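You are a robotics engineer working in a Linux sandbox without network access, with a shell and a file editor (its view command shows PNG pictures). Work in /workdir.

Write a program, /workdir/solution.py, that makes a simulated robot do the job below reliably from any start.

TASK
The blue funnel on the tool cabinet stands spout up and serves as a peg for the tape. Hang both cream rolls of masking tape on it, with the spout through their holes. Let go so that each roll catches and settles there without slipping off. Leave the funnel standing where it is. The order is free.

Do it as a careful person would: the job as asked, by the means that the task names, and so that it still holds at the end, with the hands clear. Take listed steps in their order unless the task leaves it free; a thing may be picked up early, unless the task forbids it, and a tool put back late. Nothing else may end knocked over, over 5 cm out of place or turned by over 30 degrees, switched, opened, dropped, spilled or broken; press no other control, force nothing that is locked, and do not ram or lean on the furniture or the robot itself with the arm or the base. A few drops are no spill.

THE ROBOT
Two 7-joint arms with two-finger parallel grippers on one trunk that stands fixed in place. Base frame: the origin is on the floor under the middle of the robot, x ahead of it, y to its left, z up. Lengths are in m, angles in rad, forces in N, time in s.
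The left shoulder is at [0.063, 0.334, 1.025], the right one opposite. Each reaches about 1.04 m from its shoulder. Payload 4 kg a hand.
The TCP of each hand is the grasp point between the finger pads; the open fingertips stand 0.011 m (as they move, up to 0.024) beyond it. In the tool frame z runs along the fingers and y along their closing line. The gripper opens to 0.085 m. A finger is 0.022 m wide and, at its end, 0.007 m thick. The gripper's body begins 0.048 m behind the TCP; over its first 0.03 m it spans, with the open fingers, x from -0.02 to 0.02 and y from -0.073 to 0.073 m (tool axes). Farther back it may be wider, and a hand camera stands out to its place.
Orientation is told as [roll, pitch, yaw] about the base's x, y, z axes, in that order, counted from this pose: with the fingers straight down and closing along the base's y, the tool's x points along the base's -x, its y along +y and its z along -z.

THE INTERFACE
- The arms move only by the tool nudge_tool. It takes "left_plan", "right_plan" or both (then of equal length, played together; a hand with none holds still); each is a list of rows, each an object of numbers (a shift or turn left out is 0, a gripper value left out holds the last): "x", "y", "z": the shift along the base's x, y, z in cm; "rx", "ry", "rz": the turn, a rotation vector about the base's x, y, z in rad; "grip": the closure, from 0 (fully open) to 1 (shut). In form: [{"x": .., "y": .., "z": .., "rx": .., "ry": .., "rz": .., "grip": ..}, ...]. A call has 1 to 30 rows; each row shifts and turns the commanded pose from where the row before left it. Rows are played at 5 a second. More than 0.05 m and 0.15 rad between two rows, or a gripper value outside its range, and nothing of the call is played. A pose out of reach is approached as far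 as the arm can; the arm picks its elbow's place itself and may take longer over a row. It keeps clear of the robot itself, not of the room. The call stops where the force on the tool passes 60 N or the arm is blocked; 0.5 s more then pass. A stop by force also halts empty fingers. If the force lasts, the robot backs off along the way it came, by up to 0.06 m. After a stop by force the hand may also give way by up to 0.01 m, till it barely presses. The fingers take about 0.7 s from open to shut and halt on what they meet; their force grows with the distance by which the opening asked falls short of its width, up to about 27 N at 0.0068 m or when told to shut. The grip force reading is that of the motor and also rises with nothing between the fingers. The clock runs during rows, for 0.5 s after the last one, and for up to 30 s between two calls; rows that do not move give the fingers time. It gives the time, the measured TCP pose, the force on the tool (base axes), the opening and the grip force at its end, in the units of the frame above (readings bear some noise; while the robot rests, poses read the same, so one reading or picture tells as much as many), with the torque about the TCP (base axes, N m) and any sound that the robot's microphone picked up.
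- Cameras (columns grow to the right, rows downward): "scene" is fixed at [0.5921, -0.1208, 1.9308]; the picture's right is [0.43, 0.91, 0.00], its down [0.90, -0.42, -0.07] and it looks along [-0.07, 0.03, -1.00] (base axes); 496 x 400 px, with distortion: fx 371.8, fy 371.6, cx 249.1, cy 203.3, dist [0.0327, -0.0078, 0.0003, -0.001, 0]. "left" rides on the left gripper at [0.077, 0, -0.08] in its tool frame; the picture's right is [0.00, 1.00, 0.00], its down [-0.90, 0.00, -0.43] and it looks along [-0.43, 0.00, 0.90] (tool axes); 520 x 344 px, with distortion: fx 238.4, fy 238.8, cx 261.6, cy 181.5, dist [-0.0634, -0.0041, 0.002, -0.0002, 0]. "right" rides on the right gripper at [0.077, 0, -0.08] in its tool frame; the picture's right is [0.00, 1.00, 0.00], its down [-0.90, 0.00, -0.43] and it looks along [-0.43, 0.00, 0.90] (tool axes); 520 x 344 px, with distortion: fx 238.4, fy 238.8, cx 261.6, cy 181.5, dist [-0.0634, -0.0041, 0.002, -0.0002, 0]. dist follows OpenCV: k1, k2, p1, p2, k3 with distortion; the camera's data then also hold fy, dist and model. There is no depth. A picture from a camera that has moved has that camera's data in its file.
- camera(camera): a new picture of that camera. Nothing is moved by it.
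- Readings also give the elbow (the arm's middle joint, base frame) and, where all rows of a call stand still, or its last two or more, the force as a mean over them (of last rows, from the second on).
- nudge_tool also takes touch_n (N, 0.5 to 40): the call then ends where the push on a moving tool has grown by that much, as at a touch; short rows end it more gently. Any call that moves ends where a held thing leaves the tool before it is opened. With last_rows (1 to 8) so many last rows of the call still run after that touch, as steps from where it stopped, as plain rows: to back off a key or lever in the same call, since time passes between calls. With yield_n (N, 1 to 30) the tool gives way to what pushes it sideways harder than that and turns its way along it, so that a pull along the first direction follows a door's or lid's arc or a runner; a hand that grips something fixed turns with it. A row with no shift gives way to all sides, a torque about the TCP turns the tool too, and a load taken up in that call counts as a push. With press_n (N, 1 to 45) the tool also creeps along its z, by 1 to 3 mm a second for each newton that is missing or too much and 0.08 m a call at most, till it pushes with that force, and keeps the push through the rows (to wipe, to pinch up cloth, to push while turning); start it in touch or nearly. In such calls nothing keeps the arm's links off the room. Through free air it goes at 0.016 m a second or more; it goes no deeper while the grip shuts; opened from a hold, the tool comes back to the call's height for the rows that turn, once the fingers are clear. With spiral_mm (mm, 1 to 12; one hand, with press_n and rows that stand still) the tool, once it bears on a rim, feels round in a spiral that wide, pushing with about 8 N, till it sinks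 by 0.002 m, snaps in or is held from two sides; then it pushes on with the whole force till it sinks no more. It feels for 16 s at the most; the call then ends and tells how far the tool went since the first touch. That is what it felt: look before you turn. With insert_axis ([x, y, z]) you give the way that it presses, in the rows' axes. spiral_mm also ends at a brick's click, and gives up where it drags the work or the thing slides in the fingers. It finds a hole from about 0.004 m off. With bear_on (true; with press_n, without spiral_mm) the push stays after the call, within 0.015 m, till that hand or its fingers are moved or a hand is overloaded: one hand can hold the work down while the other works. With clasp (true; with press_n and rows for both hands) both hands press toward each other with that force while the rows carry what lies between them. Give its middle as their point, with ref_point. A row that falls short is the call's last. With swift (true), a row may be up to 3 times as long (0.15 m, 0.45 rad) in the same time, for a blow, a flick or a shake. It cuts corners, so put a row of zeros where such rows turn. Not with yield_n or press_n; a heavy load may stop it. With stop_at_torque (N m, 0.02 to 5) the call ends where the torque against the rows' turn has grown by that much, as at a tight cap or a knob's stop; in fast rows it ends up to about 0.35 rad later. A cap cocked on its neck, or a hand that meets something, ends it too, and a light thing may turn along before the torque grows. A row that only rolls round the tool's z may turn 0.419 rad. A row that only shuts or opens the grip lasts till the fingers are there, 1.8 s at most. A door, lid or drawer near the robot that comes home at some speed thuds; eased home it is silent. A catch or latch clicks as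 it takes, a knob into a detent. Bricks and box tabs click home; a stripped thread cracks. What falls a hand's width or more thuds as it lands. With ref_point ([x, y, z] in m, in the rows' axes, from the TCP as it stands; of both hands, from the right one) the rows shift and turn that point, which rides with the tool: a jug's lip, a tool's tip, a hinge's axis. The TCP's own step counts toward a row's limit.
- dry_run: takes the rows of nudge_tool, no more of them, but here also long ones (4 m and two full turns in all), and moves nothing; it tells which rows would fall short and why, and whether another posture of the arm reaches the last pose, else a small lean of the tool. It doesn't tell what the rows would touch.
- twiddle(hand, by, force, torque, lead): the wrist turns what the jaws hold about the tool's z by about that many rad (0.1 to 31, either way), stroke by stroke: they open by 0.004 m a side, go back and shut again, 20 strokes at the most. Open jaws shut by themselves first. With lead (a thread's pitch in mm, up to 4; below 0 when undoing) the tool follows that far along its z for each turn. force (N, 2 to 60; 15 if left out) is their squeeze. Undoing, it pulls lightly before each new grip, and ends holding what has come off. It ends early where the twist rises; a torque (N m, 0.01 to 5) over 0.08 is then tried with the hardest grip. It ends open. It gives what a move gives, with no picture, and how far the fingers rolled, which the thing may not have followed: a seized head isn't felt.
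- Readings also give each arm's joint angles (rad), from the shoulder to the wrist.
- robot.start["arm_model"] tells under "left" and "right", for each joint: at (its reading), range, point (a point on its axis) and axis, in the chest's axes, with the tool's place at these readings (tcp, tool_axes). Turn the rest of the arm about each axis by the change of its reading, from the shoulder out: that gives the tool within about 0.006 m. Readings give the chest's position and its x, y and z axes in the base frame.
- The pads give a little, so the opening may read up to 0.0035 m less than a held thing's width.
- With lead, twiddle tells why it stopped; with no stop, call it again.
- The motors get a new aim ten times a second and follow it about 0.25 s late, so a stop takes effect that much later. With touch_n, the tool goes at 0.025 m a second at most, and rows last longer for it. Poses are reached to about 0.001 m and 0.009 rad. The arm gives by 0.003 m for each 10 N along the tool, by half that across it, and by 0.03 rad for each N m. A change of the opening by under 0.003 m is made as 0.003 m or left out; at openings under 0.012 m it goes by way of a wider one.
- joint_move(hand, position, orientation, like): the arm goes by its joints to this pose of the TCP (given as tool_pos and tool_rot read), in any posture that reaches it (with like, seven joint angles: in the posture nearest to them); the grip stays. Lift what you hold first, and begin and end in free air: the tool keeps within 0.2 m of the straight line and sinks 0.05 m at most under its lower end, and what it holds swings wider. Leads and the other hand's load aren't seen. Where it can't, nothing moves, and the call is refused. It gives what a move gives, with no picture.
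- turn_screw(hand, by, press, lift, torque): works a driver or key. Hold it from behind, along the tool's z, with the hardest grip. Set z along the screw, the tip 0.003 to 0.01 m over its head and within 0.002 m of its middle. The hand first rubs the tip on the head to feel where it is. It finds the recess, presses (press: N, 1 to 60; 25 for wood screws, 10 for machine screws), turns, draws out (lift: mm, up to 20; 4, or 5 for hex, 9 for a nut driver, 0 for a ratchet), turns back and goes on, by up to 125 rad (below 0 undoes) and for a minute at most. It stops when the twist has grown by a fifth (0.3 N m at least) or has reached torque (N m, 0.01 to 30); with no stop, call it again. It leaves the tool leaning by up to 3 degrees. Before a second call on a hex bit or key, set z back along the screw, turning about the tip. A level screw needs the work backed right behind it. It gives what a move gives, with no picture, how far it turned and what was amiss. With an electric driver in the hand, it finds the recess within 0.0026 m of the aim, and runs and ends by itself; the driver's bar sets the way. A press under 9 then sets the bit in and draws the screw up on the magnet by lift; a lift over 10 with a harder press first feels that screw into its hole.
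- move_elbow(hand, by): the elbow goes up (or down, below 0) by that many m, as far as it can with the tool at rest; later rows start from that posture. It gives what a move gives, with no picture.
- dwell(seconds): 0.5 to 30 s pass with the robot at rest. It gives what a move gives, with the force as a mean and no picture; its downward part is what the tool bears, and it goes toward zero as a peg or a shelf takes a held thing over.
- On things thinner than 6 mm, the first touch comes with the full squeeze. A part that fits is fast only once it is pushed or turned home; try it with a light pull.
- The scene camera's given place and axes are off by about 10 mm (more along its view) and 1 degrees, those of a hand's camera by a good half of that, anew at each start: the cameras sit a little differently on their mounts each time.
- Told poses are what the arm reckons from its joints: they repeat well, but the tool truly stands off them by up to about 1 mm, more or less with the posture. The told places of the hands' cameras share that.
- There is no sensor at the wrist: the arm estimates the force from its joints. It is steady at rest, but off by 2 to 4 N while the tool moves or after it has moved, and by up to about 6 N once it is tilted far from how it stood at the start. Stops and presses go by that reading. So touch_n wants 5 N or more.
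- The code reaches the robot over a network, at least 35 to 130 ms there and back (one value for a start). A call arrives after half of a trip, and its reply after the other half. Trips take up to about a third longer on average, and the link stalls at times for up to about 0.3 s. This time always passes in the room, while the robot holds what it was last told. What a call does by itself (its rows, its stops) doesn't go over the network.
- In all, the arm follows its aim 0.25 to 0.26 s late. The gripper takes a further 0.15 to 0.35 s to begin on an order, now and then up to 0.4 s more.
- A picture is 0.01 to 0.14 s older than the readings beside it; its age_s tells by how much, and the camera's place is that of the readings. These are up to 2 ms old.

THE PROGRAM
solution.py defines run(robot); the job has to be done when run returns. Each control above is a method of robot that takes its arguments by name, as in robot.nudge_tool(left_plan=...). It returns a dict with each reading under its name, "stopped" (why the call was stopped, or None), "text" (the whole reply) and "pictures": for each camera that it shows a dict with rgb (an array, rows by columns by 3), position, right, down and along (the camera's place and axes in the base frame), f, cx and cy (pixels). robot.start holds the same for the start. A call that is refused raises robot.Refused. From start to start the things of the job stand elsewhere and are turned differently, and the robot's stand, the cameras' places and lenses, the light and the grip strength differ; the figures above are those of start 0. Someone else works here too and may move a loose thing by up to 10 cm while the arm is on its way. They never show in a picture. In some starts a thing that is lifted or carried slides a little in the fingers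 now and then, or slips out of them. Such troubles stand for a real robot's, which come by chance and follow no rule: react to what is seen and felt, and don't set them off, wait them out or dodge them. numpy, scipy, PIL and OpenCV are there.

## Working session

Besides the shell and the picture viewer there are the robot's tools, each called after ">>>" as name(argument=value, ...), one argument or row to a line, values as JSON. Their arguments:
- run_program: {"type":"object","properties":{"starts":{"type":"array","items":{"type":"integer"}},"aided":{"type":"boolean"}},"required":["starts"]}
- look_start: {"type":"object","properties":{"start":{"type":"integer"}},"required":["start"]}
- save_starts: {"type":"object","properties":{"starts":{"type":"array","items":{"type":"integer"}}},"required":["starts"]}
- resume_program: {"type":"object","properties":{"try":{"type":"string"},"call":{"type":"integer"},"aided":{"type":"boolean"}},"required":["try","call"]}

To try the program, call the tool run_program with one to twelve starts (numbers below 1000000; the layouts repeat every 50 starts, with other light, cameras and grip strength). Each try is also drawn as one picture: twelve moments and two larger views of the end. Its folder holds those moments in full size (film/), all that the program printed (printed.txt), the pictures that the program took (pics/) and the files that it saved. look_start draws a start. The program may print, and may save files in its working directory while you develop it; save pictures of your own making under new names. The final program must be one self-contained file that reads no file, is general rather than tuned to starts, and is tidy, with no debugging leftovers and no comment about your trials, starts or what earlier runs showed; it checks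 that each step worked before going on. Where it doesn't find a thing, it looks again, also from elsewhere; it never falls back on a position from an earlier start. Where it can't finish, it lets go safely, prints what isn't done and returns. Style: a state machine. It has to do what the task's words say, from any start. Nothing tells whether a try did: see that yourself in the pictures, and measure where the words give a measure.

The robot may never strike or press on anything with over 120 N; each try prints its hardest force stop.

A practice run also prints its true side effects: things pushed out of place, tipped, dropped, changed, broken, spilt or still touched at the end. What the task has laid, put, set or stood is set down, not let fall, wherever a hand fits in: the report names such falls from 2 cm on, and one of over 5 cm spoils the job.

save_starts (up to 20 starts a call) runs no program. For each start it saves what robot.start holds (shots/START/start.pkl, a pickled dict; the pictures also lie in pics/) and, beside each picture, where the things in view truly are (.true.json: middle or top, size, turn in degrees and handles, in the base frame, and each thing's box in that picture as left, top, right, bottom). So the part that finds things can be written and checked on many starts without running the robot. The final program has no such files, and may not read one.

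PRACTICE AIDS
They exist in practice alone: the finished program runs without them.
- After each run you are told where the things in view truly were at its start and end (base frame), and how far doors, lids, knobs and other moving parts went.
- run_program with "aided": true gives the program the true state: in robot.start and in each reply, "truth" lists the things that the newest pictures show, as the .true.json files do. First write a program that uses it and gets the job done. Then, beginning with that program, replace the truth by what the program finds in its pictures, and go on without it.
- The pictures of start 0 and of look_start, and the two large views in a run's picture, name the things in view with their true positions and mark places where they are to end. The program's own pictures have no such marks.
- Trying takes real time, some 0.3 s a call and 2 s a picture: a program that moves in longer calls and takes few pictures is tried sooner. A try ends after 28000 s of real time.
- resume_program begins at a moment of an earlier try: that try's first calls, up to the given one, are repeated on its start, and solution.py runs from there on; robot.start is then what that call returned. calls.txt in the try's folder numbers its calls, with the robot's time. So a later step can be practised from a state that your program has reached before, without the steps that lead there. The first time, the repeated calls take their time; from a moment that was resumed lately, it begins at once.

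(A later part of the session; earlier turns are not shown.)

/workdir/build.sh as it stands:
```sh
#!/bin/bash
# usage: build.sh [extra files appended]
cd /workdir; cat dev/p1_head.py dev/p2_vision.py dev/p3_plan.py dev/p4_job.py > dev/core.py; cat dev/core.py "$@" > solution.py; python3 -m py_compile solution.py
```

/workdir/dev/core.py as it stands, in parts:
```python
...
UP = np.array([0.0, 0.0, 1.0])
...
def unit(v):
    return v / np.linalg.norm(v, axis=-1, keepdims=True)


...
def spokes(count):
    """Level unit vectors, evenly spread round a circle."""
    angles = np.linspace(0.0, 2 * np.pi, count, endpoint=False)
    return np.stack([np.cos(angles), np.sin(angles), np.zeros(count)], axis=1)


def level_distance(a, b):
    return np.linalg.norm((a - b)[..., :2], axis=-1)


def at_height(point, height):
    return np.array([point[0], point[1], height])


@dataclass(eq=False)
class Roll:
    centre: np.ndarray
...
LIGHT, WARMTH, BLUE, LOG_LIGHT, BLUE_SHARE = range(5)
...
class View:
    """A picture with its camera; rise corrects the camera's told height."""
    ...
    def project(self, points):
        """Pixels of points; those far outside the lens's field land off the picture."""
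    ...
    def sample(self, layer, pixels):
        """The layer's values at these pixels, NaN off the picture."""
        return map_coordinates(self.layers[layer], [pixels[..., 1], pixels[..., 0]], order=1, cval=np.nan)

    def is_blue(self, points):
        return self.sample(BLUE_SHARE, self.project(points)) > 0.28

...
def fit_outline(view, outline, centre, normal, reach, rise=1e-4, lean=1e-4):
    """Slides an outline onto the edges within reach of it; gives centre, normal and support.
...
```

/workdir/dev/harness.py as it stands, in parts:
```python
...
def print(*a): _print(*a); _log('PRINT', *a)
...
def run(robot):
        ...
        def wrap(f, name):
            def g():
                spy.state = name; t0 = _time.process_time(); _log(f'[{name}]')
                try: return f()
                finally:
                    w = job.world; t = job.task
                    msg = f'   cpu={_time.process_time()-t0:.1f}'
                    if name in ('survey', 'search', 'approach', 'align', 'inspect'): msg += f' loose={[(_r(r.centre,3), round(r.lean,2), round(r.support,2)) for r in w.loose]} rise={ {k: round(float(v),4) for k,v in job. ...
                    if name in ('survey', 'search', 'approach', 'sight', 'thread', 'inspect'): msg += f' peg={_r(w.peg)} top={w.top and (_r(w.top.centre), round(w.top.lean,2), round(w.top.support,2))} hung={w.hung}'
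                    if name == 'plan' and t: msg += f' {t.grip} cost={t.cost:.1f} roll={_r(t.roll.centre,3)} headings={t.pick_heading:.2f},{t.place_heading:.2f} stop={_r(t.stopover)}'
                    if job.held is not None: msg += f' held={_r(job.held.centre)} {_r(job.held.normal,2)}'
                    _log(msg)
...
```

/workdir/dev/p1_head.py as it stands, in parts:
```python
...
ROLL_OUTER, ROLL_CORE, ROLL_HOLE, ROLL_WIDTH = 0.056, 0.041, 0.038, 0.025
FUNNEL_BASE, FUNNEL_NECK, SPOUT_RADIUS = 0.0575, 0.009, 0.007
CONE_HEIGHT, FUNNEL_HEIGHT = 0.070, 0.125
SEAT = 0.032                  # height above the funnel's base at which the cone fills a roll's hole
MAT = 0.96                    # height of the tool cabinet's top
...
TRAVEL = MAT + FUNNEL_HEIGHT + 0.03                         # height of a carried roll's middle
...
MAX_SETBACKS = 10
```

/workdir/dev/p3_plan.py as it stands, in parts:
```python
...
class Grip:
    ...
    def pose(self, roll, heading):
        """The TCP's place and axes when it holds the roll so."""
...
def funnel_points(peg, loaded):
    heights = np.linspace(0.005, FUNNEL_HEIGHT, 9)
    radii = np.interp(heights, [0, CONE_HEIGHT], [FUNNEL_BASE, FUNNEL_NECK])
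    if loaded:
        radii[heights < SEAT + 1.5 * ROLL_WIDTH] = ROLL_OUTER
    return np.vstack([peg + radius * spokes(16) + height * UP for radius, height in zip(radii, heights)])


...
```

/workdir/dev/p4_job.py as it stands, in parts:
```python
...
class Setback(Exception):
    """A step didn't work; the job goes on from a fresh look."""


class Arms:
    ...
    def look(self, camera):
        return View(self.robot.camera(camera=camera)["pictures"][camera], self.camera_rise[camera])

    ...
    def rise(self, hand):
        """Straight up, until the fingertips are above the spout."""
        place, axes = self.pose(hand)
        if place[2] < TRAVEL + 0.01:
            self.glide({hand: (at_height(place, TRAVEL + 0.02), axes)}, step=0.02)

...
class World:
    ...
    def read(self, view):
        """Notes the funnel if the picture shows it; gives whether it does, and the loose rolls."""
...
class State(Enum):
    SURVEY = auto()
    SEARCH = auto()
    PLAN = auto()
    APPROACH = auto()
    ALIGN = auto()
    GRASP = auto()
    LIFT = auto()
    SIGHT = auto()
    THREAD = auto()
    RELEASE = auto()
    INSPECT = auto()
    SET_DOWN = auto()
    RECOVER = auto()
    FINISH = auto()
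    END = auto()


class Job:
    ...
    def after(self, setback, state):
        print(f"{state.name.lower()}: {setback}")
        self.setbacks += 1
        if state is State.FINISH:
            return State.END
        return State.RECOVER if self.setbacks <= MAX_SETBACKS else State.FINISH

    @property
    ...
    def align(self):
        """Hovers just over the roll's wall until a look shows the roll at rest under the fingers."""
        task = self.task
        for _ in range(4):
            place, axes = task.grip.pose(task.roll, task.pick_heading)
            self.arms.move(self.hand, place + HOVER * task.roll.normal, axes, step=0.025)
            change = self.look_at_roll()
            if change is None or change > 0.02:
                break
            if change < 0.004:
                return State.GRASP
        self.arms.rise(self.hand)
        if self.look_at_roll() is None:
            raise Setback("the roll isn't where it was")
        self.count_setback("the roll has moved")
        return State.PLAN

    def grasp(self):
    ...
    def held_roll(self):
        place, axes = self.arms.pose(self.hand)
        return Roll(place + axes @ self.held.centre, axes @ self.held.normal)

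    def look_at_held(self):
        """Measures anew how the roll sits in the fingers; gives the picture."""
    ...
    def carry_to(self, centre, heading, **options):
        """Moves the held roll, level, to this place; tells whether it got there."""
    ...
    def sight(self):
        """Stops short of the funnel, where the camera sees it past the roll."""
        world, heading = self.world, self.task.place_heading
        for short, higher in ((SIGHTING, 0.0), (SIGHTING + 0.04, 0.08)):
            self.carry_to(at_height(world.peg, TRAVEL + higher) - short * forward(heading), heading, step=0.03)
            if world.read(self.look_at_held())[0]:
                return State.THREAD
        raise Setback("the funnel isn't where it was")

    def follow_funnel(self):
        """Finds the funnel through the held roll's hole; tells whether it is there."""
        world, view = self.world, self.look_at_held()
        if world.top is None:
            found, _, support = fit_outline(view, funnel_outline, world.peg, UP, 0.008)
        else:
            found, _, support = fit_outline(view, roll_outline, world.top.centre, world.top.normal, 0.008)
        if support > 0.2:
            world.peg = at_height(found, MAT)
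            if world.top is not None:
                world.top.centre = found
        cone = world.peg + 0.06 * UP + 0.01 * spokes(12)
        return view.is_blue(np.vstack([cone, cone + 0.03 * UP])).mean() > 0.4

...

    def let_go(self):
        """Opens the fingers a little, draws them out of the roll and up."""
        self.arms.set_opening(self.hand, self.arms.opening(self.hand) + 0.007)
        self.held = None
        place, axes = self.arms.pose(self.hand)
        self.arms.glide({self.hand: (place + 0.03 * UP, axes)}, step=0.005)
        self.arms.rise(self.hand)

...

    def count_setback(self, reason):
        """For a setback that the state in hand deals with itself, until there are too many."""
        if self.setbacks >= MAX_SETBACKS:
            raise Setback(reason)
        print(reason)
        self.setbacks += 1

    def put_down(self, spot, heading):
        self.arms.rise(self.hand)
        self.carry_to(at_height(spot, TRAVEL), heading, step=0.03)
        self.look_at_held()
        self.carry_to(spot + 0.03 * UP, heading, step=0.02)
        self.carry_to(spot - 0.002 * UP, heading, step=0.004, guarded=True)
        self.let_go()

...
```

View /workdir/m.png

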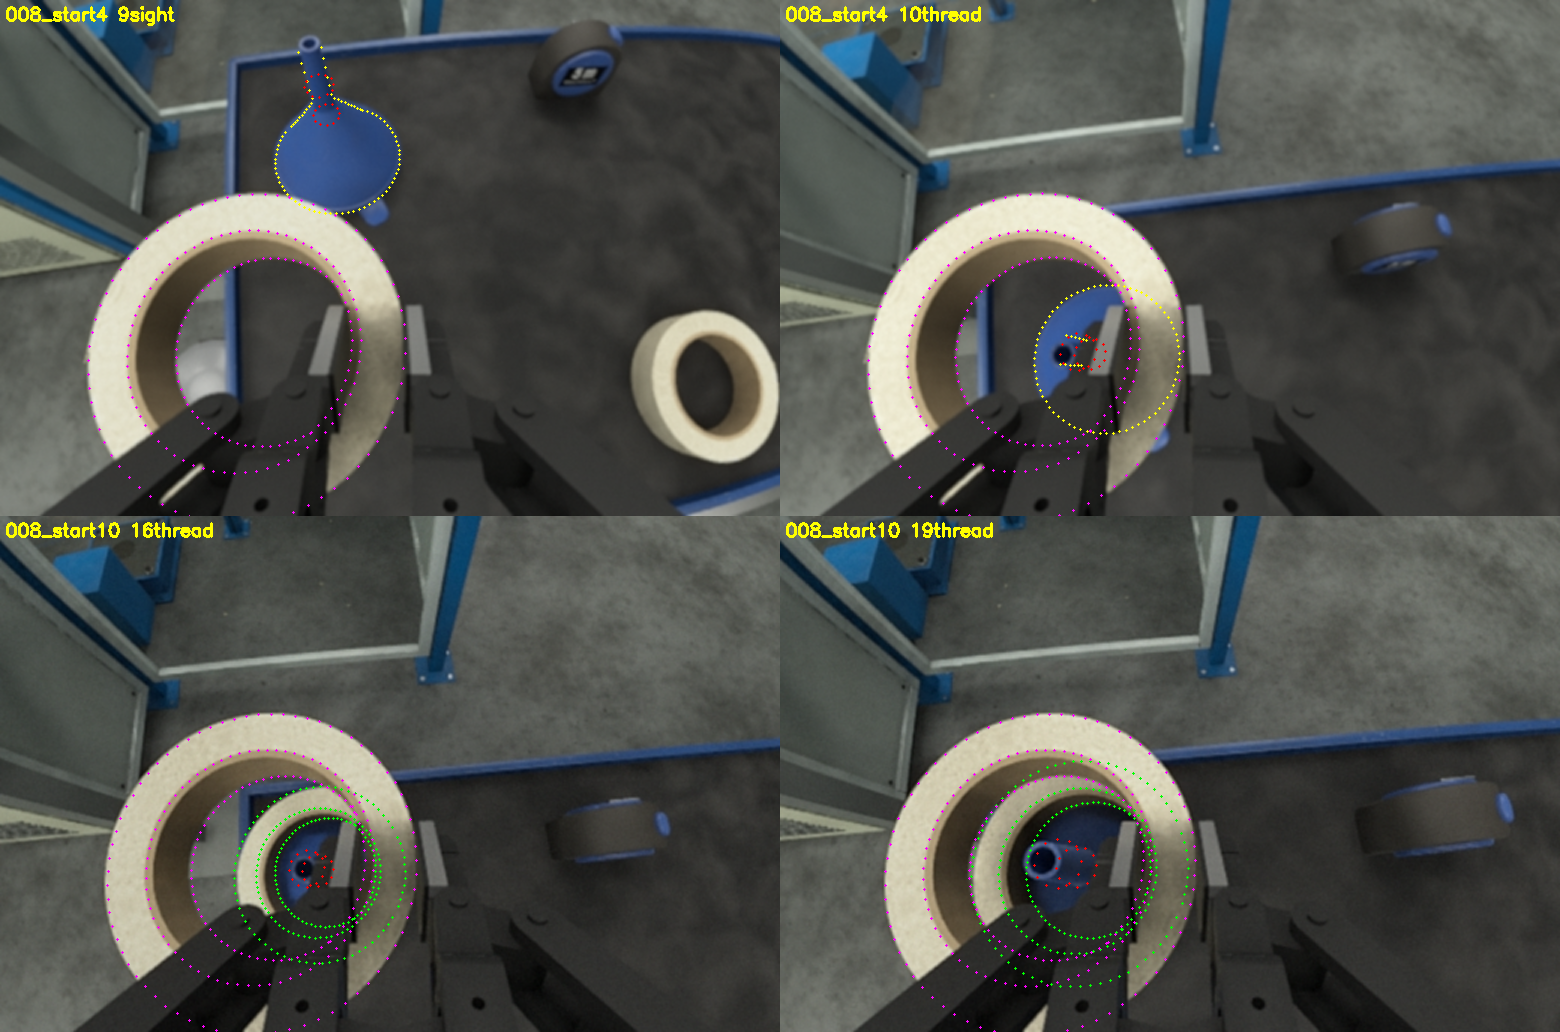

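```bash
cd /workdir; cat > dev/t4.py <<'E'
import sys,pickle,glob,numpy as np
sys.path.insert(0,'dev'); from core import *
for run in sorted(glob.glob('runs/00[78]*')):
    P=pickle.load(open(run+'/pics.pkl','rb'))
    for name,p in list(P.items())[:21]:
        if p['state']!='thread': continue
        v=View(p,p['rise']); r=p['reading']; h=p['camera']
        A=Rotation.from_euler('xyz',r[h+'_tool_rot']).as_matrix()@np.diag([-1.,1,-1]); place=np.array(r[h+'_tool_pos'])
        c=place+A@p['held'][0]; peg=p['peg']
        away=unit(at_height(c-place,0))
        side=spokes(24); side=side[side@away>0.5]
        out=[]
        for rad,hh in ((0.02,0.055),(0.026,0.045),(0.03,0.04)):
            out.append(round(float(v.is_blue(peg+hh*UP+rad*side).mean()),2))
        pts=np.vstack([peg+hh*UP+rad*side for rad,hh in ((0.016,0.06),(0.023,0.05))])
        if p['top'] is None: f,_,s=fit_outline(v,funnel_outline,peg,UP,0.008); ref=peg
        else: f,_,s=fit_outline(v,roll_outline,p['top'][0],p['top'][1],0.008); ref=p['top'][0]
        T={t['name']:t for t in p['truth']}; ft=T['funnel']; ax=np.array(ft['centre'][:2])-0.01*np.array([np.cos(np.radians(ft['yaw'])),np.sin(np.radians(ft['yaw']))])
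        tr=max([t for t in p['truth'] if t['name']=='masking tape'],key=lambda t:t['centre'][2])
        rel=(f-c)[:2]-(ax-np.array(tr['centre'][:2]))
        print(run[5:],name,'2nd' if p['top'] else '1st',round(c[2],3),out,round(float(v.is_blue(pts).mean()),2),'share',np.round(np.median(v.sample(BLUE_SHARE,v.project(pts))),2),'sup',round(s,2),'shift',np.round((f-ref)[:2]*1000,1),'relerr',np.round(rel*1000,1),'zerr',round((c[2]-tr['centre'][2])*1000,1))
E
python3 dev/t4.py
```

```text
007_start0 7thread 1st 1.114 [1.0, 1.0, 1.0] 1.0 share 0.57 sup 0.33 shift [-1.5 -3.6] relerr [ 3.2 -2. ] zerr 0.1
007_start0 8thread 1st 1.038 [1.0, 1.0, 1.0] 1.0 share 0.56 sup 0.24 shift [-1.  -0.6] relerr [ 2.9 -2.8] zerr 0.4
007_start0 16thread 2nd 1.114 [1.0, 1.0, 1.0] 1.0 share 0.48 sup 0.5 shift [ 0.  -1.8] relerr [ 1.7 -2.2] zerr -0.7
007_start0 17thread 2nd 1.065 [1.0, 1.0, 1.0] 0.94 share 0.52 sup 0.37 shift [-0.9  0.3] relerr [ 0.9 -2.6] zerr -0.4
008_start1 7thread 1st 1.115 [1.0, 1.0, 1.0] 1.0 share 0.54 sup 0.35 shift [-1.6  0.1] relerr [ 1.2 -1.4] zerr 0.3
008_start1 8thread 1st 1.038 [1.0, 1.0, 1.0] 1.0 share 0.55 sup 0.2 shift [ 0.3 -1.2] relerr [ 0.9 -2.7] zerr 0.7
008_start1 16thread 2nd 1.114 [0.88, 1.0, 1.0] 0.88 share 0.49 sup 0.41 shift [0.4 2.4] relerr [ 1.8 -1.5] zerr 1.1
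008_start1 17thread 2nd 1.061 [0.88, 0.88, 0.88] 0.88 share 0.39 sup 0.3 shift [-0.1 -0.3] relerr [ 0.7 -1.7] zerr 0.5
008_start10 7thread 1st 1.114 [1.0, 1.0, 1.0] 1.0 share 0.53 sup 0.32 shift [-1.1 -0.3] relerr [2.1 4.4] zerr -0.2
008_start10 8thread 1st 1.04 [1.0, 1.0, 1.0] 1.0 share 0.46 sup 0.19 shift [ 0.3 -0.6] relerr [2.3 2.7] zerr -0.3
008_start10 16thread 2nd 1.115 [1.0, 1.0, 1.0] 1.0 share 0.47 sup 0.36 shift [-0.9 -1.6] relerr [0.9 5.5] zerr -0.4
008_start10 18thread 2nd 1.115 [1.0, 1.0, 1.0] 1.0 share 0.47 sup 0.36 shift [-0.9 -1.8] relerr [0.5 6. ] zerr -0.1
008_start10 19thread 2nd 1.063 [1.0, 1.0, 0.88] 1.0 share 0.4 sup 0.29 shift [-0.7 -1.3] relerr [0.6 4.2] zerr 0.6
008_start2 7thread 1st 1.115 [1.0, 1.0, 1.0] 1.0 share 0.48 sup 0.26 shift [-0.6  1.9] relerr [1. 3.] zerr 0.5
008_start2 8thread 1st 1.039 [1.0, 1.0, 1.0] 1.0 share 0.51 sup 0.23 shift [ 0.2 -0.5] relerr [0.9 2.6] zerr 0.3
008_start2 16thread 2nd 1.114 [1.0, 1.0, 1.0] 1.0 share 0.42 sup 0.44 shift [-0.1  0.1] relerr [2.5 2.8] zerr 0.2
008_start2 17thread 2nd 1.06 [1.0, 1.0, 0.88] 1.0 share 0.43 sup 0.36 shift [-0.2 -0.7] relerr [2.  2.9] zerr 0.2
008_start3 7thread 1st 1.114 [1.0, 1.0, 1.0] 1.0 share 0.54 sup 0.33 shift [-1.2  2.7] relerr [2.5 3.4] zerr -0.6
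008_start3 8thread 1st 1.038 [1.0, 1.0, 1.0] 1.0 share 0.46 sup 0.17 shift [-0.2 -0. ] relerr [3.3 3.6] zerr -0.3
008_start3 16thread 2nd 1.115 [1.0, 1.0, 1.0] 1.0 share 0.5 sup 0.47 shift [-0.1  1. ] relerr [2.9 4.7] zerr -0.2
008_start3 17thread 2nd 1.063 [1.0, 1.0, 1.0] 1.0 share 0.44 sup 0.34 shift [-0.5 -0.7] relerr [2.4 2.4] zerr 0.6
008_start4 10thread 1st 1.115 [1.0, 1.0, 1.0] 1.0 share 0.5 sup 0.3 shift [-1.6  0. ] relerr [1.1 0.7] zerr -1.3
008_start4 12thread 1st 1.115 [1.0, 1.0, 1.0] 1.0 share 0.49 sup 0.3 shift [-1.6  0. ] relerr [1.3 1. ] zerr -1.1
008_start4 14thread 1st 1.115 [1.0, 1.0, 1.0] 1.0 share 0.48 sup 0.3 shift [-2.1  0.3] relerr [0.9 1.6] zerr -1.0
008_start4 16thread 1st 1.115 [1.0, 1.0, 0.88] 0.94 share 0.47 sup 0.3 shift [-1.8 -0.1] relerr [1.3 0.9] zerr -0.4
008_start4 18thread 1st 1.115 [1.0, 1.0, 1.0] 0.94 share 0.48 sup 0.3 shift [-2.3  0.4] relerr [0.2 0.7] zerr -0.7
008_start4 20thread 1st 1.115 [1.0, 1.0, 1.0] 1.0 share 0.49 sup 0.3 shift [-1.9  0.2] relerr [1.4 1.4] zerr -0.4
008_start5 10thread 1st 1.115 [1.0, 1.0, 1.0] 1.0 share 0.51 sup 0.31 shift [-1.3 -1.5] relerr [0.4 2.2] zerr 0.9
008_start5 11thread 1st 1.038 [1.0, 1.0, 0.88] 1.0 share 0.51 sup 0.19 shift [-1.1  0.2] relerr [-0.4  2.8] zerr 1.1
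008_start5 19thread 2nd 1.115 [1.0, 1.0, 1.0] 0.94 share 0.54 sup 0.55 shift [-0.8  0.6] relerr [-1.1  2.5] zerr 0.1
008_start5 20thread 2nd 1.062 [1.0, 1.0, 1.0] 0.88 share 0.46 sup 0.45 shift [-0.2 -0.2] relerr [-0.9  2. ] zerr -0.8
008_start8 8thread 1st 1.116 [1.0, 1.0, 1.0] 1.0 share 0.48 sup 0.36 shift [-1.4 -0.3] relerr [-0.7  0.3] zerr 0.2
008_start8 9thread 1st 1.038 [1.0, 1.0, 1.0] 1.0 share 0.49 sup 0.2 shift [0.8 1.5] relerr [0.1 2.5] zerr 0.2
008_start8 18thread 2nd 1.115 [1.0, 1.0, 1.0] 1.0 share 0.43 sup 0.46 shift [-1.3  0.1] relerr [-1.1  2.8] zerr -0.9
008_start8 19thread 2nd 1.059 [0.88, 1.0, 0.88] 0.88 share 0.36 sup 0.24 shift [-0.2  0.1] relerr [-1.   1.4] zerr 0.1
008_start9 7thread 1st 1.114 [1.0, 1.0, 1.0] 1.0 share 0.49 sup 0.3 shift [-1.1 -1.1] relerr [-0.8  1.9] zerr -0.5
008_start9 8thread 1st 1.038 [1.0, 1.0, 1.0] 1.0 share 0.47 sup 0.21 shift [-0.8  0.2] relerr [-2.2  2.4] zerr 0.4
008_start9 17thread 2nd 1.115 [0.88, 1.0, 0.88] 1.0 share 0.42 sup 0.43 shift [-1.  -0.7] relerr [-1.2  2.8] zerr 0.1
008_start9 18thread 2nd 1.065 [1.0, 1.0, 0.88] 0.94 share 0.37 sup 0.32 shift [-0.8  0.3] relerr [-2.   3.3] zerr -0.4
```

```bash
cd /workdir; python3 - <<'E'
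p='dev/p4_job.py'; s=open(p).read()
def rep(a,b):
    global s
    assert s.count(a)==1,(s.count(a),a); s=s.replace(a,b)
rep('''    """A step didn't work; the job goes on from a fresh look."""
''','''    """A step didn't work; the job goes on from the given state, or else from a fresh look at everything."""

    def __init__(self, reason, resume=None):
        super().__init__(reason)
        self.resume = resume
''')
rep('''        return State.RECOVER if self.setbacks <= MAX_SETBACKS else State.FINISH
''','''        return (setback.resume or State.RECOVER) if self.setbacks <= MAX_SETBACKS else State.FINISH
''')
rep('''        self.count_setback("the roll has moved")
        return State.PLAN
''','''        raise Setback("the roll has moved", State.PLAN)
''')
rep('''    SIGHT = auto()
''','''    SIGHT = auto()
    CENTRE = auto()
''')
rep('''        world, heading = self.world, self.task.place_heading
        for short, higher''','''        world, heading = self.world, self.task.place_heading
        self.arms.rise(self.hand)
        for short, higher''')
rep('''                return State.THREAD
        raise Setback("the funnel isn't where it was")''','''                return State.CENTRE
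        raise Setback("the funnel isn't where it was")''')
a=s.index("    def follow_funnel(self):"); b=s.index("    def let_go(self):")
s=s[:a]+'''    def toward_fingers(self):
        """The level direction from the held roll's middle to the place where it is pinched."""
        return unit(at_height(self.arms.pose(self.hand)[0] - self.held_roll().centre, 0.0))

    def follow_funnel(self):
        """Measures the funnel anew through the held roll's hole, on the side that the fingers leave free."""
        world, view = self.world, self.look_at_held()
        if world.top is None:
            found, _, support = fit_outline(view, funnel_outline, world.peg, UP, 0.008)
        else:
            found, _, support = fit_outline(view, roll_outline, world.top.centre, world.top.normal, 0.008)
        flank = spokes(24)[spokes(24) @ self.toward_fingers() < -0.5]
        cone = np.vstack([at_height(found, MAT + height) + cone_radius(height) * flank for height in (0.05, 0.06)])
        if support < 0.1 or view.is_blue(cone).mean() < 0.5:
            raise Setback("the spout isn't in the roll's hole", State.SIGHT)
        world.peg = at_height(found, MAT)
        if world.top is not None:
            world.top.centre = found

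    def release_point(self):
        """The held roll's middle where it is let go: just clear of what will bear it."""
        peg, top = self.world.peg, self.world.top
        if top is None:     # a little higher and to the side, so that the inner finger has room to open
            return peg + (SEAT + 0.009 + ROLL_WIDTH / 2) * UP + 0.004 * self.toward_fingers()
        return at_height(peg, max(top.centre[2] + top.half_height, MAT + SEAT + ROLL_WIDTH) + 0.003 + ROLL_WIDTH / 2)

    def centre(self):
        """Brings the roll's hole above the spout."""
        for _ in range(3):
            self.carry_to(at_height(self.world.peg, TRAVEL), self.task.place_heading, step=0.03)
            self.follow_funnel()
            if level_distance(self.held_roll().centre, self.world.peg) < 0.01 and self.held_roll().lean < 0.15:
                return State.THREAD
        raise Setback("the roll won't stay above the spout")

    def thread(self):
        """Lowers the roll round the spout, with a correction on the way down."""
        heading = self.task.place_heading
        if not self.carry_to(self.release_point() + 0.025 * UP, heading, step=0.005, guarded=True):
            raise Setback("the roll met something on its way down", State.SIGHT)
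        self.follow_funnel()
        self.carry_to(self.release_point(), heading, step=0.004, guarded=True)
        if self.held_roll().centre[2] > self.release_point()[2] + 0.015:
            raise Setback("the roll didn't get down to its seat", State.SIGHT)
        return State.RELEASE

'''+s[b:]
a=s.index("    def count_setback(self"); b=s.index("    def put_down(self")
s=s[:a]+s[b:]
open(p,'w').write(s)

p='dev/p1_head.py'; s=open(p).read()
rep('''@dataclass(eq=False)
class Roll:''','''def cone_radius(height):
    return np.interp(height, [0.0, CONE_HEIGHT], [FUNNEL_BASE, FUNNEL_NECK])


@dataclass(eq=False)
class Roll:''')
open(p,'w').write(s)
p='dev/p3_plan.py'; s=open(p).read()
rep("radii = np.interp(heights, [0, CONE_HEIGHT], [FUNNEL_BASE, FUNNEL_NECK])","radii = cone_radius(heights)")
open(p,'w').write(s)
p='dev/harness.py'; s=open(p).read()
s=s.replace("'sight', 'thread', 'inspect')","'sight', 'centre', 'thread', 'inspect')")
open(p,'w').write(s)
E
./build.sh dev/harness.py
cat > dev/slide.py <<'E'
# true pose of the held roll in the tool frame through each carry
import sys,pickle,glob,numpy as np
sys.path.insert(0,'dev'); from core import *
for run in sorted(sum([glob.glob('runs/'+a+'*') for a in sys.argv[1:]],[])):
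    P=pickle.load(open(run+'/pics.pkl','rb')); line=[]; lines=[]
    for name,p in P.items():
        if p['held'] is None or not p['truth']:
            if line: lines.append(line); line=[]
            continue
        r=p['reading']; h=p['camera']
        A=Rotation.from_euler('xyz',r[h+'_tool_rot']).as_matrix()@np.diag([-1.,1,-1]); place=np.array(r[h+'_tool_pos'])
        ts=[t for t in p['truth'] if t['name']=='masking tape']
        t=min(ts,key=lambda t:np.linalg.norm(np.array(t['centre'])-place-A@p['held'][0]))
        line.append((name,(np.array(t['centre'])-place)@A*1000,t['tilt']))
    if line: lines.append(line)
    for l in lines:
        d=[np.linalg.norm(x[1]-l[0][1]) for x in l]
        print(run[5:],'drift',np.round(d,0).astype(int).tolist(),'tilt',[x[2] for x in l], '<<<<' if max(d)>2.5 else '')
E
python3 dev/slide.py 007 008
```

```text
007_start0 drift [0, 0, 0, 1, 1] tilt [1, 1, 1, 1, 1] 
007_start0 drift [0, 1, 1, 1, 1] tilt [0, 0, 0, 0, 0] 
008_start1 drift [0, 1, 1, 2, 2] tilt [0, 0, 0, 0, 1] 
008_start1 drift [0, 1, 1, 1, 0] tilt [0, 1, 0, 1, 1] 
008_start10 drift [0, 1, 2, 2, 1] tilt [0, 0, 0, 0, 0] 
008_start10 drift [0, 1, 0, 1, 1, 2, 1] tilt [0, 0, 0, 0, 1, 1, 1] 
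008_start2 drift [0, 1, 1, 1, 1] tilt [0, 1, 1, 1, 1] 
008_start2 drift [0, 1, 0, 1, 1] tilt [0, 0, 1, 1, 0] 
008_start3 drift [0, 1, 1, 1, 1] tilt [0, 0, 1, 0, 1] 
008_start3 drift [0, 1, 1, 1, 1] tilt [0, 0, 1, 0, 0] 
008_start4 drift [0, 1, 1, 0, 0, 1, 1, 1, 1, 0, 1, 1, 1, 1, 1, 1, 1, 1, 1, 0, 1, 1, 1] tilt [0, 0, 0, 0, 0, 0, 0, 0, 0, 0, 0, 0, 1, 0, 0, 0, 0, 0, 1, 0, 0, 0, 0] 
008_start5 drift [0, 1, 0, 1, 1] tilt [0, 0, 1, 0, 0] 
008_start5 drift [0, 1, 1, 1, 1] tilt [0, 1, 1, 1, 0] 
008_start8 drift [0, 0, 1, 0, 1] tilt [0, 0, 0, 0, 0] 
008_start8 drift [0, 0, 1, 0, 1] tilt [0, 0, 0, 0, 0] 
008_start9 drift [0, 1, 1, 1, 1] tilt [0, 0, 0, 0, 0] 
008_start9 drift [0, 1, 1, 1, 1] tilt [0, 0, 1, 0, 0] Traceback (most recent call last):
  File "<stdin>", line 83, in <module>
  File "<stdin>", line 4, in rep
AssertionError: (0, '@dataclass(eq=False)\nclass Roll:')
```

>>> run_program(
  starts=[4,11,12,13,14,15,16,17,18,19,20,21],
  aided=true,
)

```text
start 4: the program crashed; ended at 25 s after 17 calls; force stops 0; side effects: masking tape is still touched; picture: runs/009_start4/film.png
truly, at the start (base frame, m): masking tape middle [0.482, -0.034, 0.972], turned 6.0 degrees; funnel middle [0.713, 0.234, 1.022], turned -155.0 degrees; masking tape middle [0.498, 0.245, 0.972], turned -172.0 degrees; top tool cabinet drawer middle [0.518, 0.0, 0.863], slid to 0.0 (shut 0.0, open 0.375)
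truly, at the end (base frame, m): masking tape middle [0.482, -0.034, 0.972], turned 6.0 degrees; funnel middle [0.713, 0.234, 1.022], turned -155.0 degrees; masking tape middle [0.725, 0.239, 1.116], turned 175.0 degrees; tape measure middle [0.779, 0.005, 0.993], turned -90.0 degrees; top tool cabinet drawer middle [0.518, 0.0, 0.863], slid to 0.0 (shut 0.0, open 0.375)
truly, parts that move: top tool cabinet drawer slides from 0 (shut) to 375 (open) mm: 0 at the start, 0 to 0 on the way, 0 at the end; second tool cabinet drawer slides from 0 (shut) to 375 (open) mm: 0 at the start, 0 to 0 on the way, 0 at the end; third tool cabinet drawer slides from 0 (shut) to 375 (open) mm: 0 at the start, 0 to 0 on the way, 0 at the end
Traceback (most recent call last):
  File "solution.py", line 1007, in run
    try: job.run()
         ~~~~~~~^^
  File "solution.py", line 662, in run
    state = getattr(self, state.name.lower())()
  File "solution.py", line 995, in g
    try: return f()
                ~^^
  File "solution.py", line 869, in centre
    self.follow_funnel()
    ~~~~~~~~~~~~~~~~~~^^
  File "solution.py", line 851, in follow_funnel
    cone = np.vstack([at_height(found, MAT + height) + cone_radius(height) * flank for height in (0.05, 0.06)])
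                                                       ^^^^^^^^^^^
NameError: name 'cone_radius' is not defined

start 11: the program crashed; ended at 26 s after 17 calls; force stops 0; side effects: masking tape is still touched; picture: runs/009_start11/film.png
truly, at the start (base frame, m): masking tape middle [0.588, 0.056, 0.972], turned -28.0 degrees; funnel middle [0.745, 0.067, 1.022], turned 87.0 degrees; masking tape middle [0.743, 0.226, 0.972], turned -101.0 degrees; top tool cabinet drawer middle [0.618, 0.0, 0.863], slid to 0.0 (shut 0.0, open 0.375)
truly, at the end (base frame, m): masking tape middle [0.588, 0.056, 0.972], turned -28.0 degrees; funnel middle [0.745, 0.067, 1.022], turned 87.0 degrees; masking tape middle [0.745, 0.053, 1.115], turned -118.0 degrees; tape measure middle [0.879, 0.049, 0.993], turned -90.0 degrees; top tool cabinet drawer middle [0.618, 0.0, 0.863], slid to 0.0 (shut 0.0, open 0.375); second tool cabinet drawer middle [0.618, 0.0, 0.755], slid to 0.0 (shut 0.0, open 0.375)
truly, parts that move: top tool cabinet drawer slides from 0 (shut) to 375 (open) mm: 0 at the start, 0 to 0 on the way, 0 at the end; second tool cabinet drawer slides from 0 (shut) to 375 (open) mm: 0 at the start, 0 to 0 on the way, 0 at the end
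Traceback (most recent call last):
  File "solution.py", line 1007, in run
    try: job.run()
         ~~~~~~~^^
  File "solution.py", line 662, in run
    state = getattr(self, state.name.lower())()
  File "solution.py", line 995, in g
    try: return f()
                ~^^
  File "solution.py", line 869, in centre
    self.follow_funnel()
    ~~~~~~~~~~~~~~~~~~^^
  File "solution.py", line 851, in follow_funnel
    cone = np.vstack([at_height(found, MAT + height) + cone_radius(height) * flank for height in (0.05, 0.06)])
                                                       ^^^^^^^^^^^
NameError: name 'cone_radius' is not defined

start 12: the program crashed; ended at 28 s after 17 calls; force stops 0; side effects: masking tape is still touched; picture: runs/009_start12/film.png
truly, at the start (base frame, m): masking tape middle [0.533, -0.042, 0.972], turned 164.0 degrees; funnel middle [0.724, 0.177, 1.022], turned -96.0 degrees; masking tape middle [0.571, 0.188, 0.972], turned -96.0 degrees; top tool cabinet drawer middle [0.568, 0.05, 0.863], slid to 0.0 (shut 0.0, open 0.375)
truly, at the end (base frame, m): masking tape middle [0.728, 0.186, 1.115], turned -157.0 degrees; funnel middle [0.724, 0.177, 1.022], turned -96.0 degrees; masking tape middle [0.571, 0.188, 0.972], turned -96.0 degrees; top tool cabinet drawer middle [0.568, 0.05, 0.863], slid to 0.0 (shut 0.0, open 0.375); tape measure middle [0.829, -0.139, 0.993], turned -90.0 degrees
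truly, parts that move: top tool cabinet drawer slides from 0 (shut) to 375 (open) mm: 0 at the start, 0 to 0 on the way, 0 at the end; left supply cupboard door turns from 0 (shut) to 105 (open) degrees: 0 at the start, 0 to 0 on the way, 0 at the end; second tool cabinet drawer slides from 0 (shut) to 375 (open) mm: 0 at the start, 0 to 0 on the way, 0 at the end; third tool cabinet drawer slides from 0 (shut) to 375 (open) mm: 0 at the start, 0 to 0 on the way, 0 at the end
Traceback (most recent call last):
  File "solution.py", line 1007, in run
    try: job.run()
         ~~~~~~~^^
  File "solution.py", line 662, in run
    state = getattr(self, state.name.lower())()
  File "solution.py", line 995, in g
    try: return f()
                ~^^
  File "solution.py", line 869, in centre
    self.follow_funnel()
    ~~~~~~~~~~~~~~~~~~^^
  File "solution.py", line 851, in follow_funnel
    cone = np.vstack([at_height(found, MAT + height) + cone_radius(height) * flank for height in (0.05, 0.06)])
                                                       ^^^^^^^^^^^
NameError: name 'cone_radius' is not defined

start 13: the program crashed; ended at 36 s after 23 calls; force stops 0; side effects: masking tape is still touched; picture: runs/009_start13/film.png
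truly, at the start (base frame, m): masking tape middle [0.57, -0.138, 0.972], turned 116.0 degrees; funnel middle [0.57, 0.045, 1.022], turned 146.0 degrees; masking tape middle [0.536, 0.219, 0.972], turned -82.0 degrees; top tool cabinet drawer middle [0.568, 0.0, 0.863], slid to 0.0 (shut 0.0, open 0.375)
truly, at the end (base frame, m): masking tape middle [0.57, -0.138, 0.972], turned 116.0 degrees; funnel middle [0.57, 0.045, 1.022], turned 146.0 degrees; masking tape middle [0.577, 0.04, 1.115], turned -95.0 degrees; top tool cabinet drawer middle [0.568, 0.0, 0.863], slid to 0.0 (shut 0.0, open 0.375); tape measure middle [0.829, 0.048, 0.993], turned -90.0 degrees; second tool cabinet drawer middle [0.568, 0.0, 0.755], slid to 0.0 (shut 0.0, open 0.375)
truly, parts that move: top tool cabinet drawer slides from 0 (shut) to 375 (open) mm: 0 at the start, 0 to 0 on the way, 0 at the end; second tool cabinet drawer slides from 0 (shut) to 375 (open) mm: 0 at the start, 0 to 0 on the way, 0 at the end; third tool cabinet drawer slides from 0 (shut) to 375 (open) mm: 0 at the start, 0 to 0 on the way, 0 at the end
align: the roll has moved
Traceback (most recent call last):
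  File "solution.py", line 1007, in run
    try: job.run()
         ~~~~~~~^^
  File "solution.py", line 662, in run
    state = getattr(self, state.name.lower())()
  File "solution.py", line 995, in g
    try: return f()
                ~^^
  File "solution.py", line 869, in centre
    self.follow_funnel()
    ~~~~~~~~~~~~~~~~~~^^
  File "solution.py", line 851, in follow_funnel
    cone = np.vstack([at_height(found, MAT + height) + cone_radius(height) * flank for height in (0.05, 0.06)])
                                                       ^^^^^^^^^^^
NameError: name 'cone_radius' is not defined

start 14: the program crashed; ended at 28 s after 17 calls; force stops 0; side effects: masking tape is still touched; picture: runs/009_start14/film.png
truly, at the start (base frame, m): masking tape middle [0.676, -0.117, 0.972], turned 4.0 degrees; funnel middle [0.734, 0.047, 1.022], turned -174.0 degrees; masking tape middle [0.558, 0.138, 0.972], turned 66.0 degrees
truly, at the end (base frame, m): masking tape middle [0.747, 0.048, 1.115], turned 11.0 degrees; funnel middle [0.734, 0.047, 1.022], turned -174.0 degrees; masking tape middle [0.558, 0.138, 0.972], turned 66.0 degrees; tape measure middle [0.879, -0.164, 0.993], turned -90.0 degrees; top tool cabinet drawer middle [0.618, 0.0, 0.863], slid to 0.0 (shut 0.0, open 0.375); second tool cabinet drawer middle [0.618, 0.0, 0.755], slid to 0.0 (shut 0.0, open 0.375)
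truly, parts that move: top tool cabinet drawer slides from 0 (shut) to 375 (open) mm: 0 at the start, 0 to 0 on the way, 0 at the end; second tool cabinet drawer slides from 0 (shut) to 375 (open) mm: 0 at the start, 0 to 0 on the way, 0 at the end; third tool cabinet drawer slides from 0 (shut) to 375 (open) mm: 0 at the start, 0 to 0 on the way, 0 at the end
Traceback (most recent call last):
  File "solution.py", line 1007, in run
    try: job.run()
         ~~~~~~~^^
  File "solution.py", line 662, in run
    state = getattr(self, state.name.lower())()
  File "solution.py", line 995, in g
    try: return f()
                ~^^
  File "solution.py", line 869, in centre
    self.follow_funnel()
    ~~~~~~~~~~~~~~~~~~^^
  File "solution.py", line 851, in follow_funnel
    cone = np.vstack([at_height(found, MAT + height) + cone_radius(height) * flank for height in (0.05, 0.06)])
                                                       ^^^^^^^^^^^
NameError: name 'cone_radius' is not defined

start 15: the program crashed; ended at 29 s after 17 calls; force stops 0; side effects: masking tape is still touched; picture: runs/009_start15/film.png
truly, at the start (base frame, m): masking tape middle [0.627, -0.062, 0.972], turned 178.0 degrees; funnel middle [0.663, -0.233, 1.022], turned 151.0 degrees; masking tape middle [0.619, 0.124, 0.972], turned -71.0 degrees; top tool cabinet drawer middle [0.568, -0.05, 0.863], slid to 0.0 (shut 0.0, open 0.375)
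truly, at the end (base frame, m): masking tape middle [0.627, -0.062, 0.972], turned 178.0 degrees; funnel middle [0.663, -0.233, 1.022], turned 151.0 degrees; masking tape middle [0.674, -0.239, 1.115], turned -102.0 degrees; tape measure middle [0.797, -0.17, 0.993], turned -90.0 degrees; top tool cabinet drawer middle [0.568, -0.05, 0.863], slid to 0.0 (shut 0.0, open 0.375); second tool cabinet drawer middle [0.568, -0.05, 0.755], slid to 0.0 (shut 0.0, open 0.375)
truly, parts that move: top tool cabinet drawer slides from 0 (shut) to 375 (open) mm: 0 at the start, 0 to 0 on the way, 0 at the end; second tool cabinet drawer slides from 0 (shut) to 375 (open) mm: 0 at the start, 0 to 0 on the way, 0 at the end; third tool cabinet drawer slides from 0 (shut) to 375 (open) mm: 0 at the start, 0 to 0 on the way, 0 at the end
Traceback (most recent call last):
  File "solution.py", line 1007, in run
    try: job.run()
         ~~~~~~~^^
  File "solution.py", line 662, in run
    state = getattr(self, state.name.lower())()
  File "solution.py", line 995, in g
    try: return f()
                ~^^
  File "solution.py", line 869, in centre
    self.follow_funnel()
    ~~~~~~~~~~~~~~~~~~^^
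  File "solution.py", line 851, in follow_funnel
    cone = np.vstack([at_height(found, MAT + height) + cone_radius(height) * flank for height in (0.05, 0.06)])
                                                       ^^^^^^^^^^^
NameError: name 'cone_radius' is not defined

start 16: the program crashed; ended at 29 s after 17 calls; force stops 0; side effects: masking tape is still touched; picture: runs/009_start16/film.png
truly, at the start (base frame, m): masking tape middle [0.52, -0.117, 0.972], turned -166.0 degrees; funnel middle [0.76, 0.065, 1.022], turned 27.0 degrees; masking tape middle [0.575, 0.249, 0.972], turned -73.0 degrees; top tool cabinet drawer middle [0.518, 0.0, 0.863], slid to 0.0 (shut 0.0, open 0.375)
truly, at the end (base frame, m): masking tape middle [0.52, -0.117, 0.972], turned -166.0 degrees; funnel middle [0.76, 0.065, 1.022], turned 27.0 degrees; masking tape middle [0.753, 0.062, 1.114], turned -90.0 degrees; tape measure middle [0.779, -0.079, 0.993], turned -90.0 degrees; top tool cabinet drawer middle [0.518, 0.0, 0.863], slid to 0.0 (shut 0.0, open 0.375); second tool cabinet drawer middle [0.518, 0.0, 0.755], slid to 0.0 (shut 0.0, open 0.375)
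truly, parts that move: top tool cabinet drawer slides from 0 (shut) to 375 (open) mm: 0 at the start, 0 to 0 on the way, 0 at the end; second tool cabinet drawer slides from 0 (shut) to 375 (open) mm: 0 at the start, 0 to 0 on the way, 0 at the end; third tool cabinet drawer slides from 0 (shut) to 375 (open) mm: 0 at the start, 0 to 0 on the way, 0 at the end
Traceback (most recent call last):
  File "solution.py", line 1007, in run
    try: job.run()
         ~~~~~~~^^
  File "solution.py", line 662, in run
    state = getattr(self, state.name.lower())()
  File "solution.py", line 995, in g
    try: return f()
                ~^^
  File "solution.py", line 869, in centre
    self.follow_funnel()
    ~~~~~~~~~~~~~~~~~~^^
  File "solution.py", line 851, in follow_funnel
    cone = np.vstack([at_height(found, MAT + height) + cone_radius(height) * flank for height in (0.05, 0.06)])
                                                       ^^^^^^^^^^^
NameError: name 'cone_radius' is not defined

start 17: the program crashed; ended at 27 s after 17 calls; force stops 0; side effects: masking tape is still touched; picture: runs/009_start17/film.png
truly, at the start (base frame, m): masking tape middle [0.525, -0.109, 0.972], turned -105.0 degrees; funnel middle [0.823, -0.016, 1.022], turned -87.0 degrees; masking tape middle [0.685, 0.157, 0.972], turned -28.0 degrees; top tool cabinet drawer middle [0.568, 0.0, 0.863], slid to 0.0 (shut 0.0, open 0.375)
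truly, at the end (base frame, m): masking tape middle [0.525, -0.109, 0.972], turned -105.0 degrees; funnel middle [0.823, -0.016, 1.022], turned -87.0 degrees; masking tape middle [0.825, -0.003, 1.115], turned -54.0 degrees; tape measure middle [0.829, -0.235, 0.993], turned -90.0 degrees; top tool cabinet drawer middle [0.568, 0.0, 0.863], slid to 0.0 (shut 0.0, open 0.375)
truly, parts that move: top tool cabinet drawer slides from 0 (shut) to 375 (open) mm: 0 at the start, 0 to 0 on the way, 0 at the end; second tool cabinet drawer slides from 0 (shut) to 375 (open) mm: 0 at the start, 0 to 0 on the way, 0 at the end; third tool cabinet drawer slides from 0 (shut) to 375 (open) mm: 0 at the start, 0 to 0 on the way, 0 at the end
Traceback (most recent call last):
  File "solution.py", line 1007, in run
    try: job.run()
         ~~~~~~~^^
  File "solution.py", line 662, in run
    state = getattr(self, state.name.lower())()
  File "solution.py", line 995, in g
    try: return f()
                ~^^
  File "solution.py", line 869, in centre
    self.follow_funnel()
    ~~~~~~~~~~~~~~~~~~^^
  File "solution.py", line 851, in follow_funnel
    cone = np.vstack([at_height(found, MAT + height) + cone_radius(height) * flank for height in (0.05, 0.06)])
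                                                       ^^^^^^^^^^^
NameError: name 'cone_radius' is not defined

start 18: the program crashed; ended at 28 s after 17 calls; force stops 0; side effects: masking tape is still touched; picture: runs/009_start18/film.png
truly, at the start (base frame, m): masking tape middle [0.635, -0.287, 0.972], turned -6.0 degrees; funnel middle [0.742, -0.066, 1.022], turned 11.0 degrees; masking tape middle [0.727, 0.129, 0.972], turned 154.0 degrees; left supply cupboard door middle [0.509, -0.838, 0.92], turned to 0.0 degrees (shut 0.0, open 105.0); top tool cabinet drawer middle [0.618, -0.05, 0.863], slid to 0.0 (shut 0.0, open 0.375)
truly, at the end (base frame, m): masking tape middle [0.635, -0.287, 0.972], turned -6.0 degrees; funnel middle [0.742, -0.066, 1.022], turned 11.0 degrees; masking tape middle [0.736, -0.068, 1.116], turned 139.0 degrees; tape measure middle [0.879, -0.228, 0.993], turned -90.0 degrees; top tool cabinet drawer middle [0.618, -0.05, 0.863], slid to 0.0 (shut 0.0, open 0.375); second tool cabinet drawer middle [0.618, -0.05, 0.755], slid to 0.0 (shut 0.0, open 0.375)
truly, parts that move: left supply cupboard door turns from 0 (shut) to 105 (open) degrees: 0 at the start, 0 to 0 on the way, 0 at the end; top tool cabinet drawer slides from 0 (shut) to 375 (open) mm: 0 at the start, 0 to 0 on the way, 0 at the end; second tool cabinet drawer slides from 0 (shut) to 375 (open) mm: 0 at the start, 0 to 0 on the way, 0 at the end; third tool cabinet drawer slides from 0 (shut) to 375 (open) mm: 0 at the start, 0 to 0 on the way, 0 at the end
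Traceback (most recent call last):
  File "solution.py", line 1007, in run
    try: job.run()
         ~~~~~~~^^
  File "solution.py", line 662, in run
    state = getattr(self, state.name.lower())()
  File "solution.py", line 995, in g
    try: return f()
                ~^^
  File "solution.py", line 869, in centre
    self.follow_funnel()
    ~~~~~~~~~~~~~~~~~~^^
  File "solution.py", line 851, in follow_funnel
    cone = np.vstack([at_height(found, MAT + height) + cone_radius(height) * flank for height in (0.05, 0.06)])
                                                       ^^^^^^^^^^^
NameError: name 'cone_radius' is not defined

start 19: the program crashed; ended at 35 s after 23 calls; force stops 0; side effects: masking tape is still touched; picture: runs/009_start19/film.png
truly, at the start (base frame, m): masking tape middle [0.578, -0.053, 0.972], turned 102.0 degrees; funnel middle [0.776, 0.127, 1.022], turned 72.0 degrees; masking tape middle [0.505, 0.107, 0.972], turned -39.0 degrees; top tool cabinet drawer middle [0.568, 0.0, 0.863], slid to 0.0 (shut 0.0, open 0.375)
truly, at the end (base frame, m): masking tape middle [0.773, 0.118, 1.115], turned 144.0 degrees; funnel middle [0.776, 0.127, 1.022], turned 72.0 degrees; masking tape middle [0.505, 0.107, 0.972], turned -39.0 degrees; tape measure middle [0.829, -0.06, 0.993], turned -90.0 degrees; top tool cabinet drawer middle [0.568, 0.0, 0.863], slid to 0.0 (shut 0.0, open 0.375)
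truly, parts that move: top tool cabinet drawer slides from 0 (shut) to 375 (open) mm: 0 at the start, 0 to 0 on the way, 0 at the end; second tool cabinet drawer slides from 0 (shut) to 375 (open) mm: 0 at the start, 0 to 0 on the way, 0 at the end; third tool cabinet drawer slides from 0 (shut) to 375 (open) mm: 0 at the start, 0 to 0 on the way, 0 at the end
align: the roll has moved
Traceback (most recent call last):
  File "solution.py", line 1007, in run
    try: job.run()
         ~~~~~~~^^
  File "solution.py", line 662, in run
    state = getattr(self, state.name.lower())()
  File "solution.py", line 995, in g
    try: return f()
                ~^^
  File "solution.py", line 869, in centre
    self.follow_funnel()
    ~~~~~~~~~~~~~~~~~~^^
  File "solution.py", line 851, in follow_funnel
    cone = np.vstack([at_height(found, MAT + height) + cone_radius(height) * flank for height in (0.05, 0.06)])
                                                       ^^^^^^^^^^^
NameError: name 'cone_radius' is not defined

start 20: the program crashed; ended at 36 s after 23 calls; force stops 0; side effects: masking tape is still touched; picture: runs/009_start20/film.png
truly, at the start (base frame, m): masking tape middle [0.588, -0.119, 0.972], turned -52.0 degrees; funnel middle [0.791, 0.151, 1.022], turned 72.0 degrees; masking tape middle [0.606, 0.192, 0.972], turned 40.0 degrees; top tool cabinet drawer middle [0.618, 0.0, 0.863], slid to 0.0 (shut 0.0, open 0.375)
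truly, at the end (base frame, m): masking tape middle [0.792, 0.144, 1.116], turned -22.0 degrees; funnel middle [0.791, 0.151, 1.022], turned 72.0 degrees; masking tape middle [0.606, 0.192, 0.972], turned 40.0 degrees; tape measure middle [0.879, -0.04, 0.993], turned -90.0 degrees; top tool cabinet drawer middle [0.618, 0.0, 0.863], slid to 0.0 (shut 0.0, open 0.375); second tool cabinet drawer middle [0.618, 0.0, 0.755], slid to 0.0 (shut 0.0, open 0.375)
truly, parts that move: top tool cabinet drawer slides from 0 (shut) to 375 (open) mm: 0 at the start, 0 to 0 on the way, 0 at the end; second tool cabinet drawer slides from 0 (shut) to 375 (open) mm: 0 at the start, 0 to 0 on the way, 0 at the end; third tool cabinet drawer slides from 0 (shut) to 375 (open) mm: 0 at the start, 0 to 0 on the way, 0 at the end
align: the roll has moved
Traceback (most recent call last):
  File "solution.py", line 1007, in run
    try: job.run()
         ~~~~~~~^^
  File "solution.py", line 662, in run
    state = getattr(self, state.name.lower())()
  File "solution.py", line 995, in g
    try: return f()
                ~^^
  File "solution.py", line 869, in centre
    self.follow_funnel()
    ~~~~~~~~~~~~~~~~~~^^
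  File "solution.py", line 851, in follow_funnel
    cone = np.vstack([at_height(found, MAT + height) + cone_radius(height) * flank for height in (0.05, 0.06)])
                                                       ^^^^^^^^^^^
NameError: name 'cone_radius' is not defined

start 21: the program crashed; ended at 28 s after 17 calls; force stops 0; side effects: masking tape is still touched; picture: runs/009_start21/film.png
truly, at the start (base frame, m): masking tape middle [0.607, -0.162, 0.972], turned -35.0 degrees; funnel middle [0.728, 0.093, 1.022], turned 57.0 degrees; masking tape middle [0.56, 0.237, 0.972], turned -100.0 degrees; top tool cabinet drawer middle [0.518, 0.0, 0.863], slid to 0.0 (shut 0.0, open 0.375)
truly, at the end (base frame, m): masking tape middle [0.725, 0.085, 1.115], turned -17.0 degrees; funnel middle [0.728, 0.093, 1.022], turned 57.0 degrees; masking tape middle [0.56, 0.237, 0.972], turned -100.0 degrees; tape measure middle [0.779, -0.063, 0.993], turned -90.0 degrees; top tool cabinet drawer middle [0.518, 0.0, 0.863], slid to 0.0 (shut 0.0, open 0.375); second tool cabinet drawer middle [0.518, 0.0, 0.755], slid to 0.0 (shut 0.0, open 0.375)
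truly, parts that move: top tool cabinet drawer slides from 0 (shut) to 375 (open) mm: 0 at the start, 0 to 0 on the way, 0 at the end; second tool cabinet drawer slides from 0 (shut) to 375 (open) mm: 0 at the start, 0 to 0 on the way, 0 at the end; third tool cabinet drawer slides from 0 (shut) to 375 (open) mm: 0 at the start, 0 to 0 on the way, 0 at the end
Traceback (most recent call last):
  File "solution.py", line 1007, in run
    try: job.run()
         ~~~~~~~^^
  File "solution.py", line 662, in run
    state = getattr(self, state.name.lower())()
  File "solution.py", line 995, in g
    try: return f()
                ~^^
  File "solution.py", line 869, in centre
    self.follow_funnel()
    ~~~~~~~~~~~~~~~~~~^^
  File "solution.py", line 851, in follow_funnel
    cone = np.vstack([at_height(found, MAT + height) + cone_radius(height) * flank for height in (0.05, 0.06)])
                                                       ^^^^^^^^^^^
NameError: name 'cone_radius' is not defined
```

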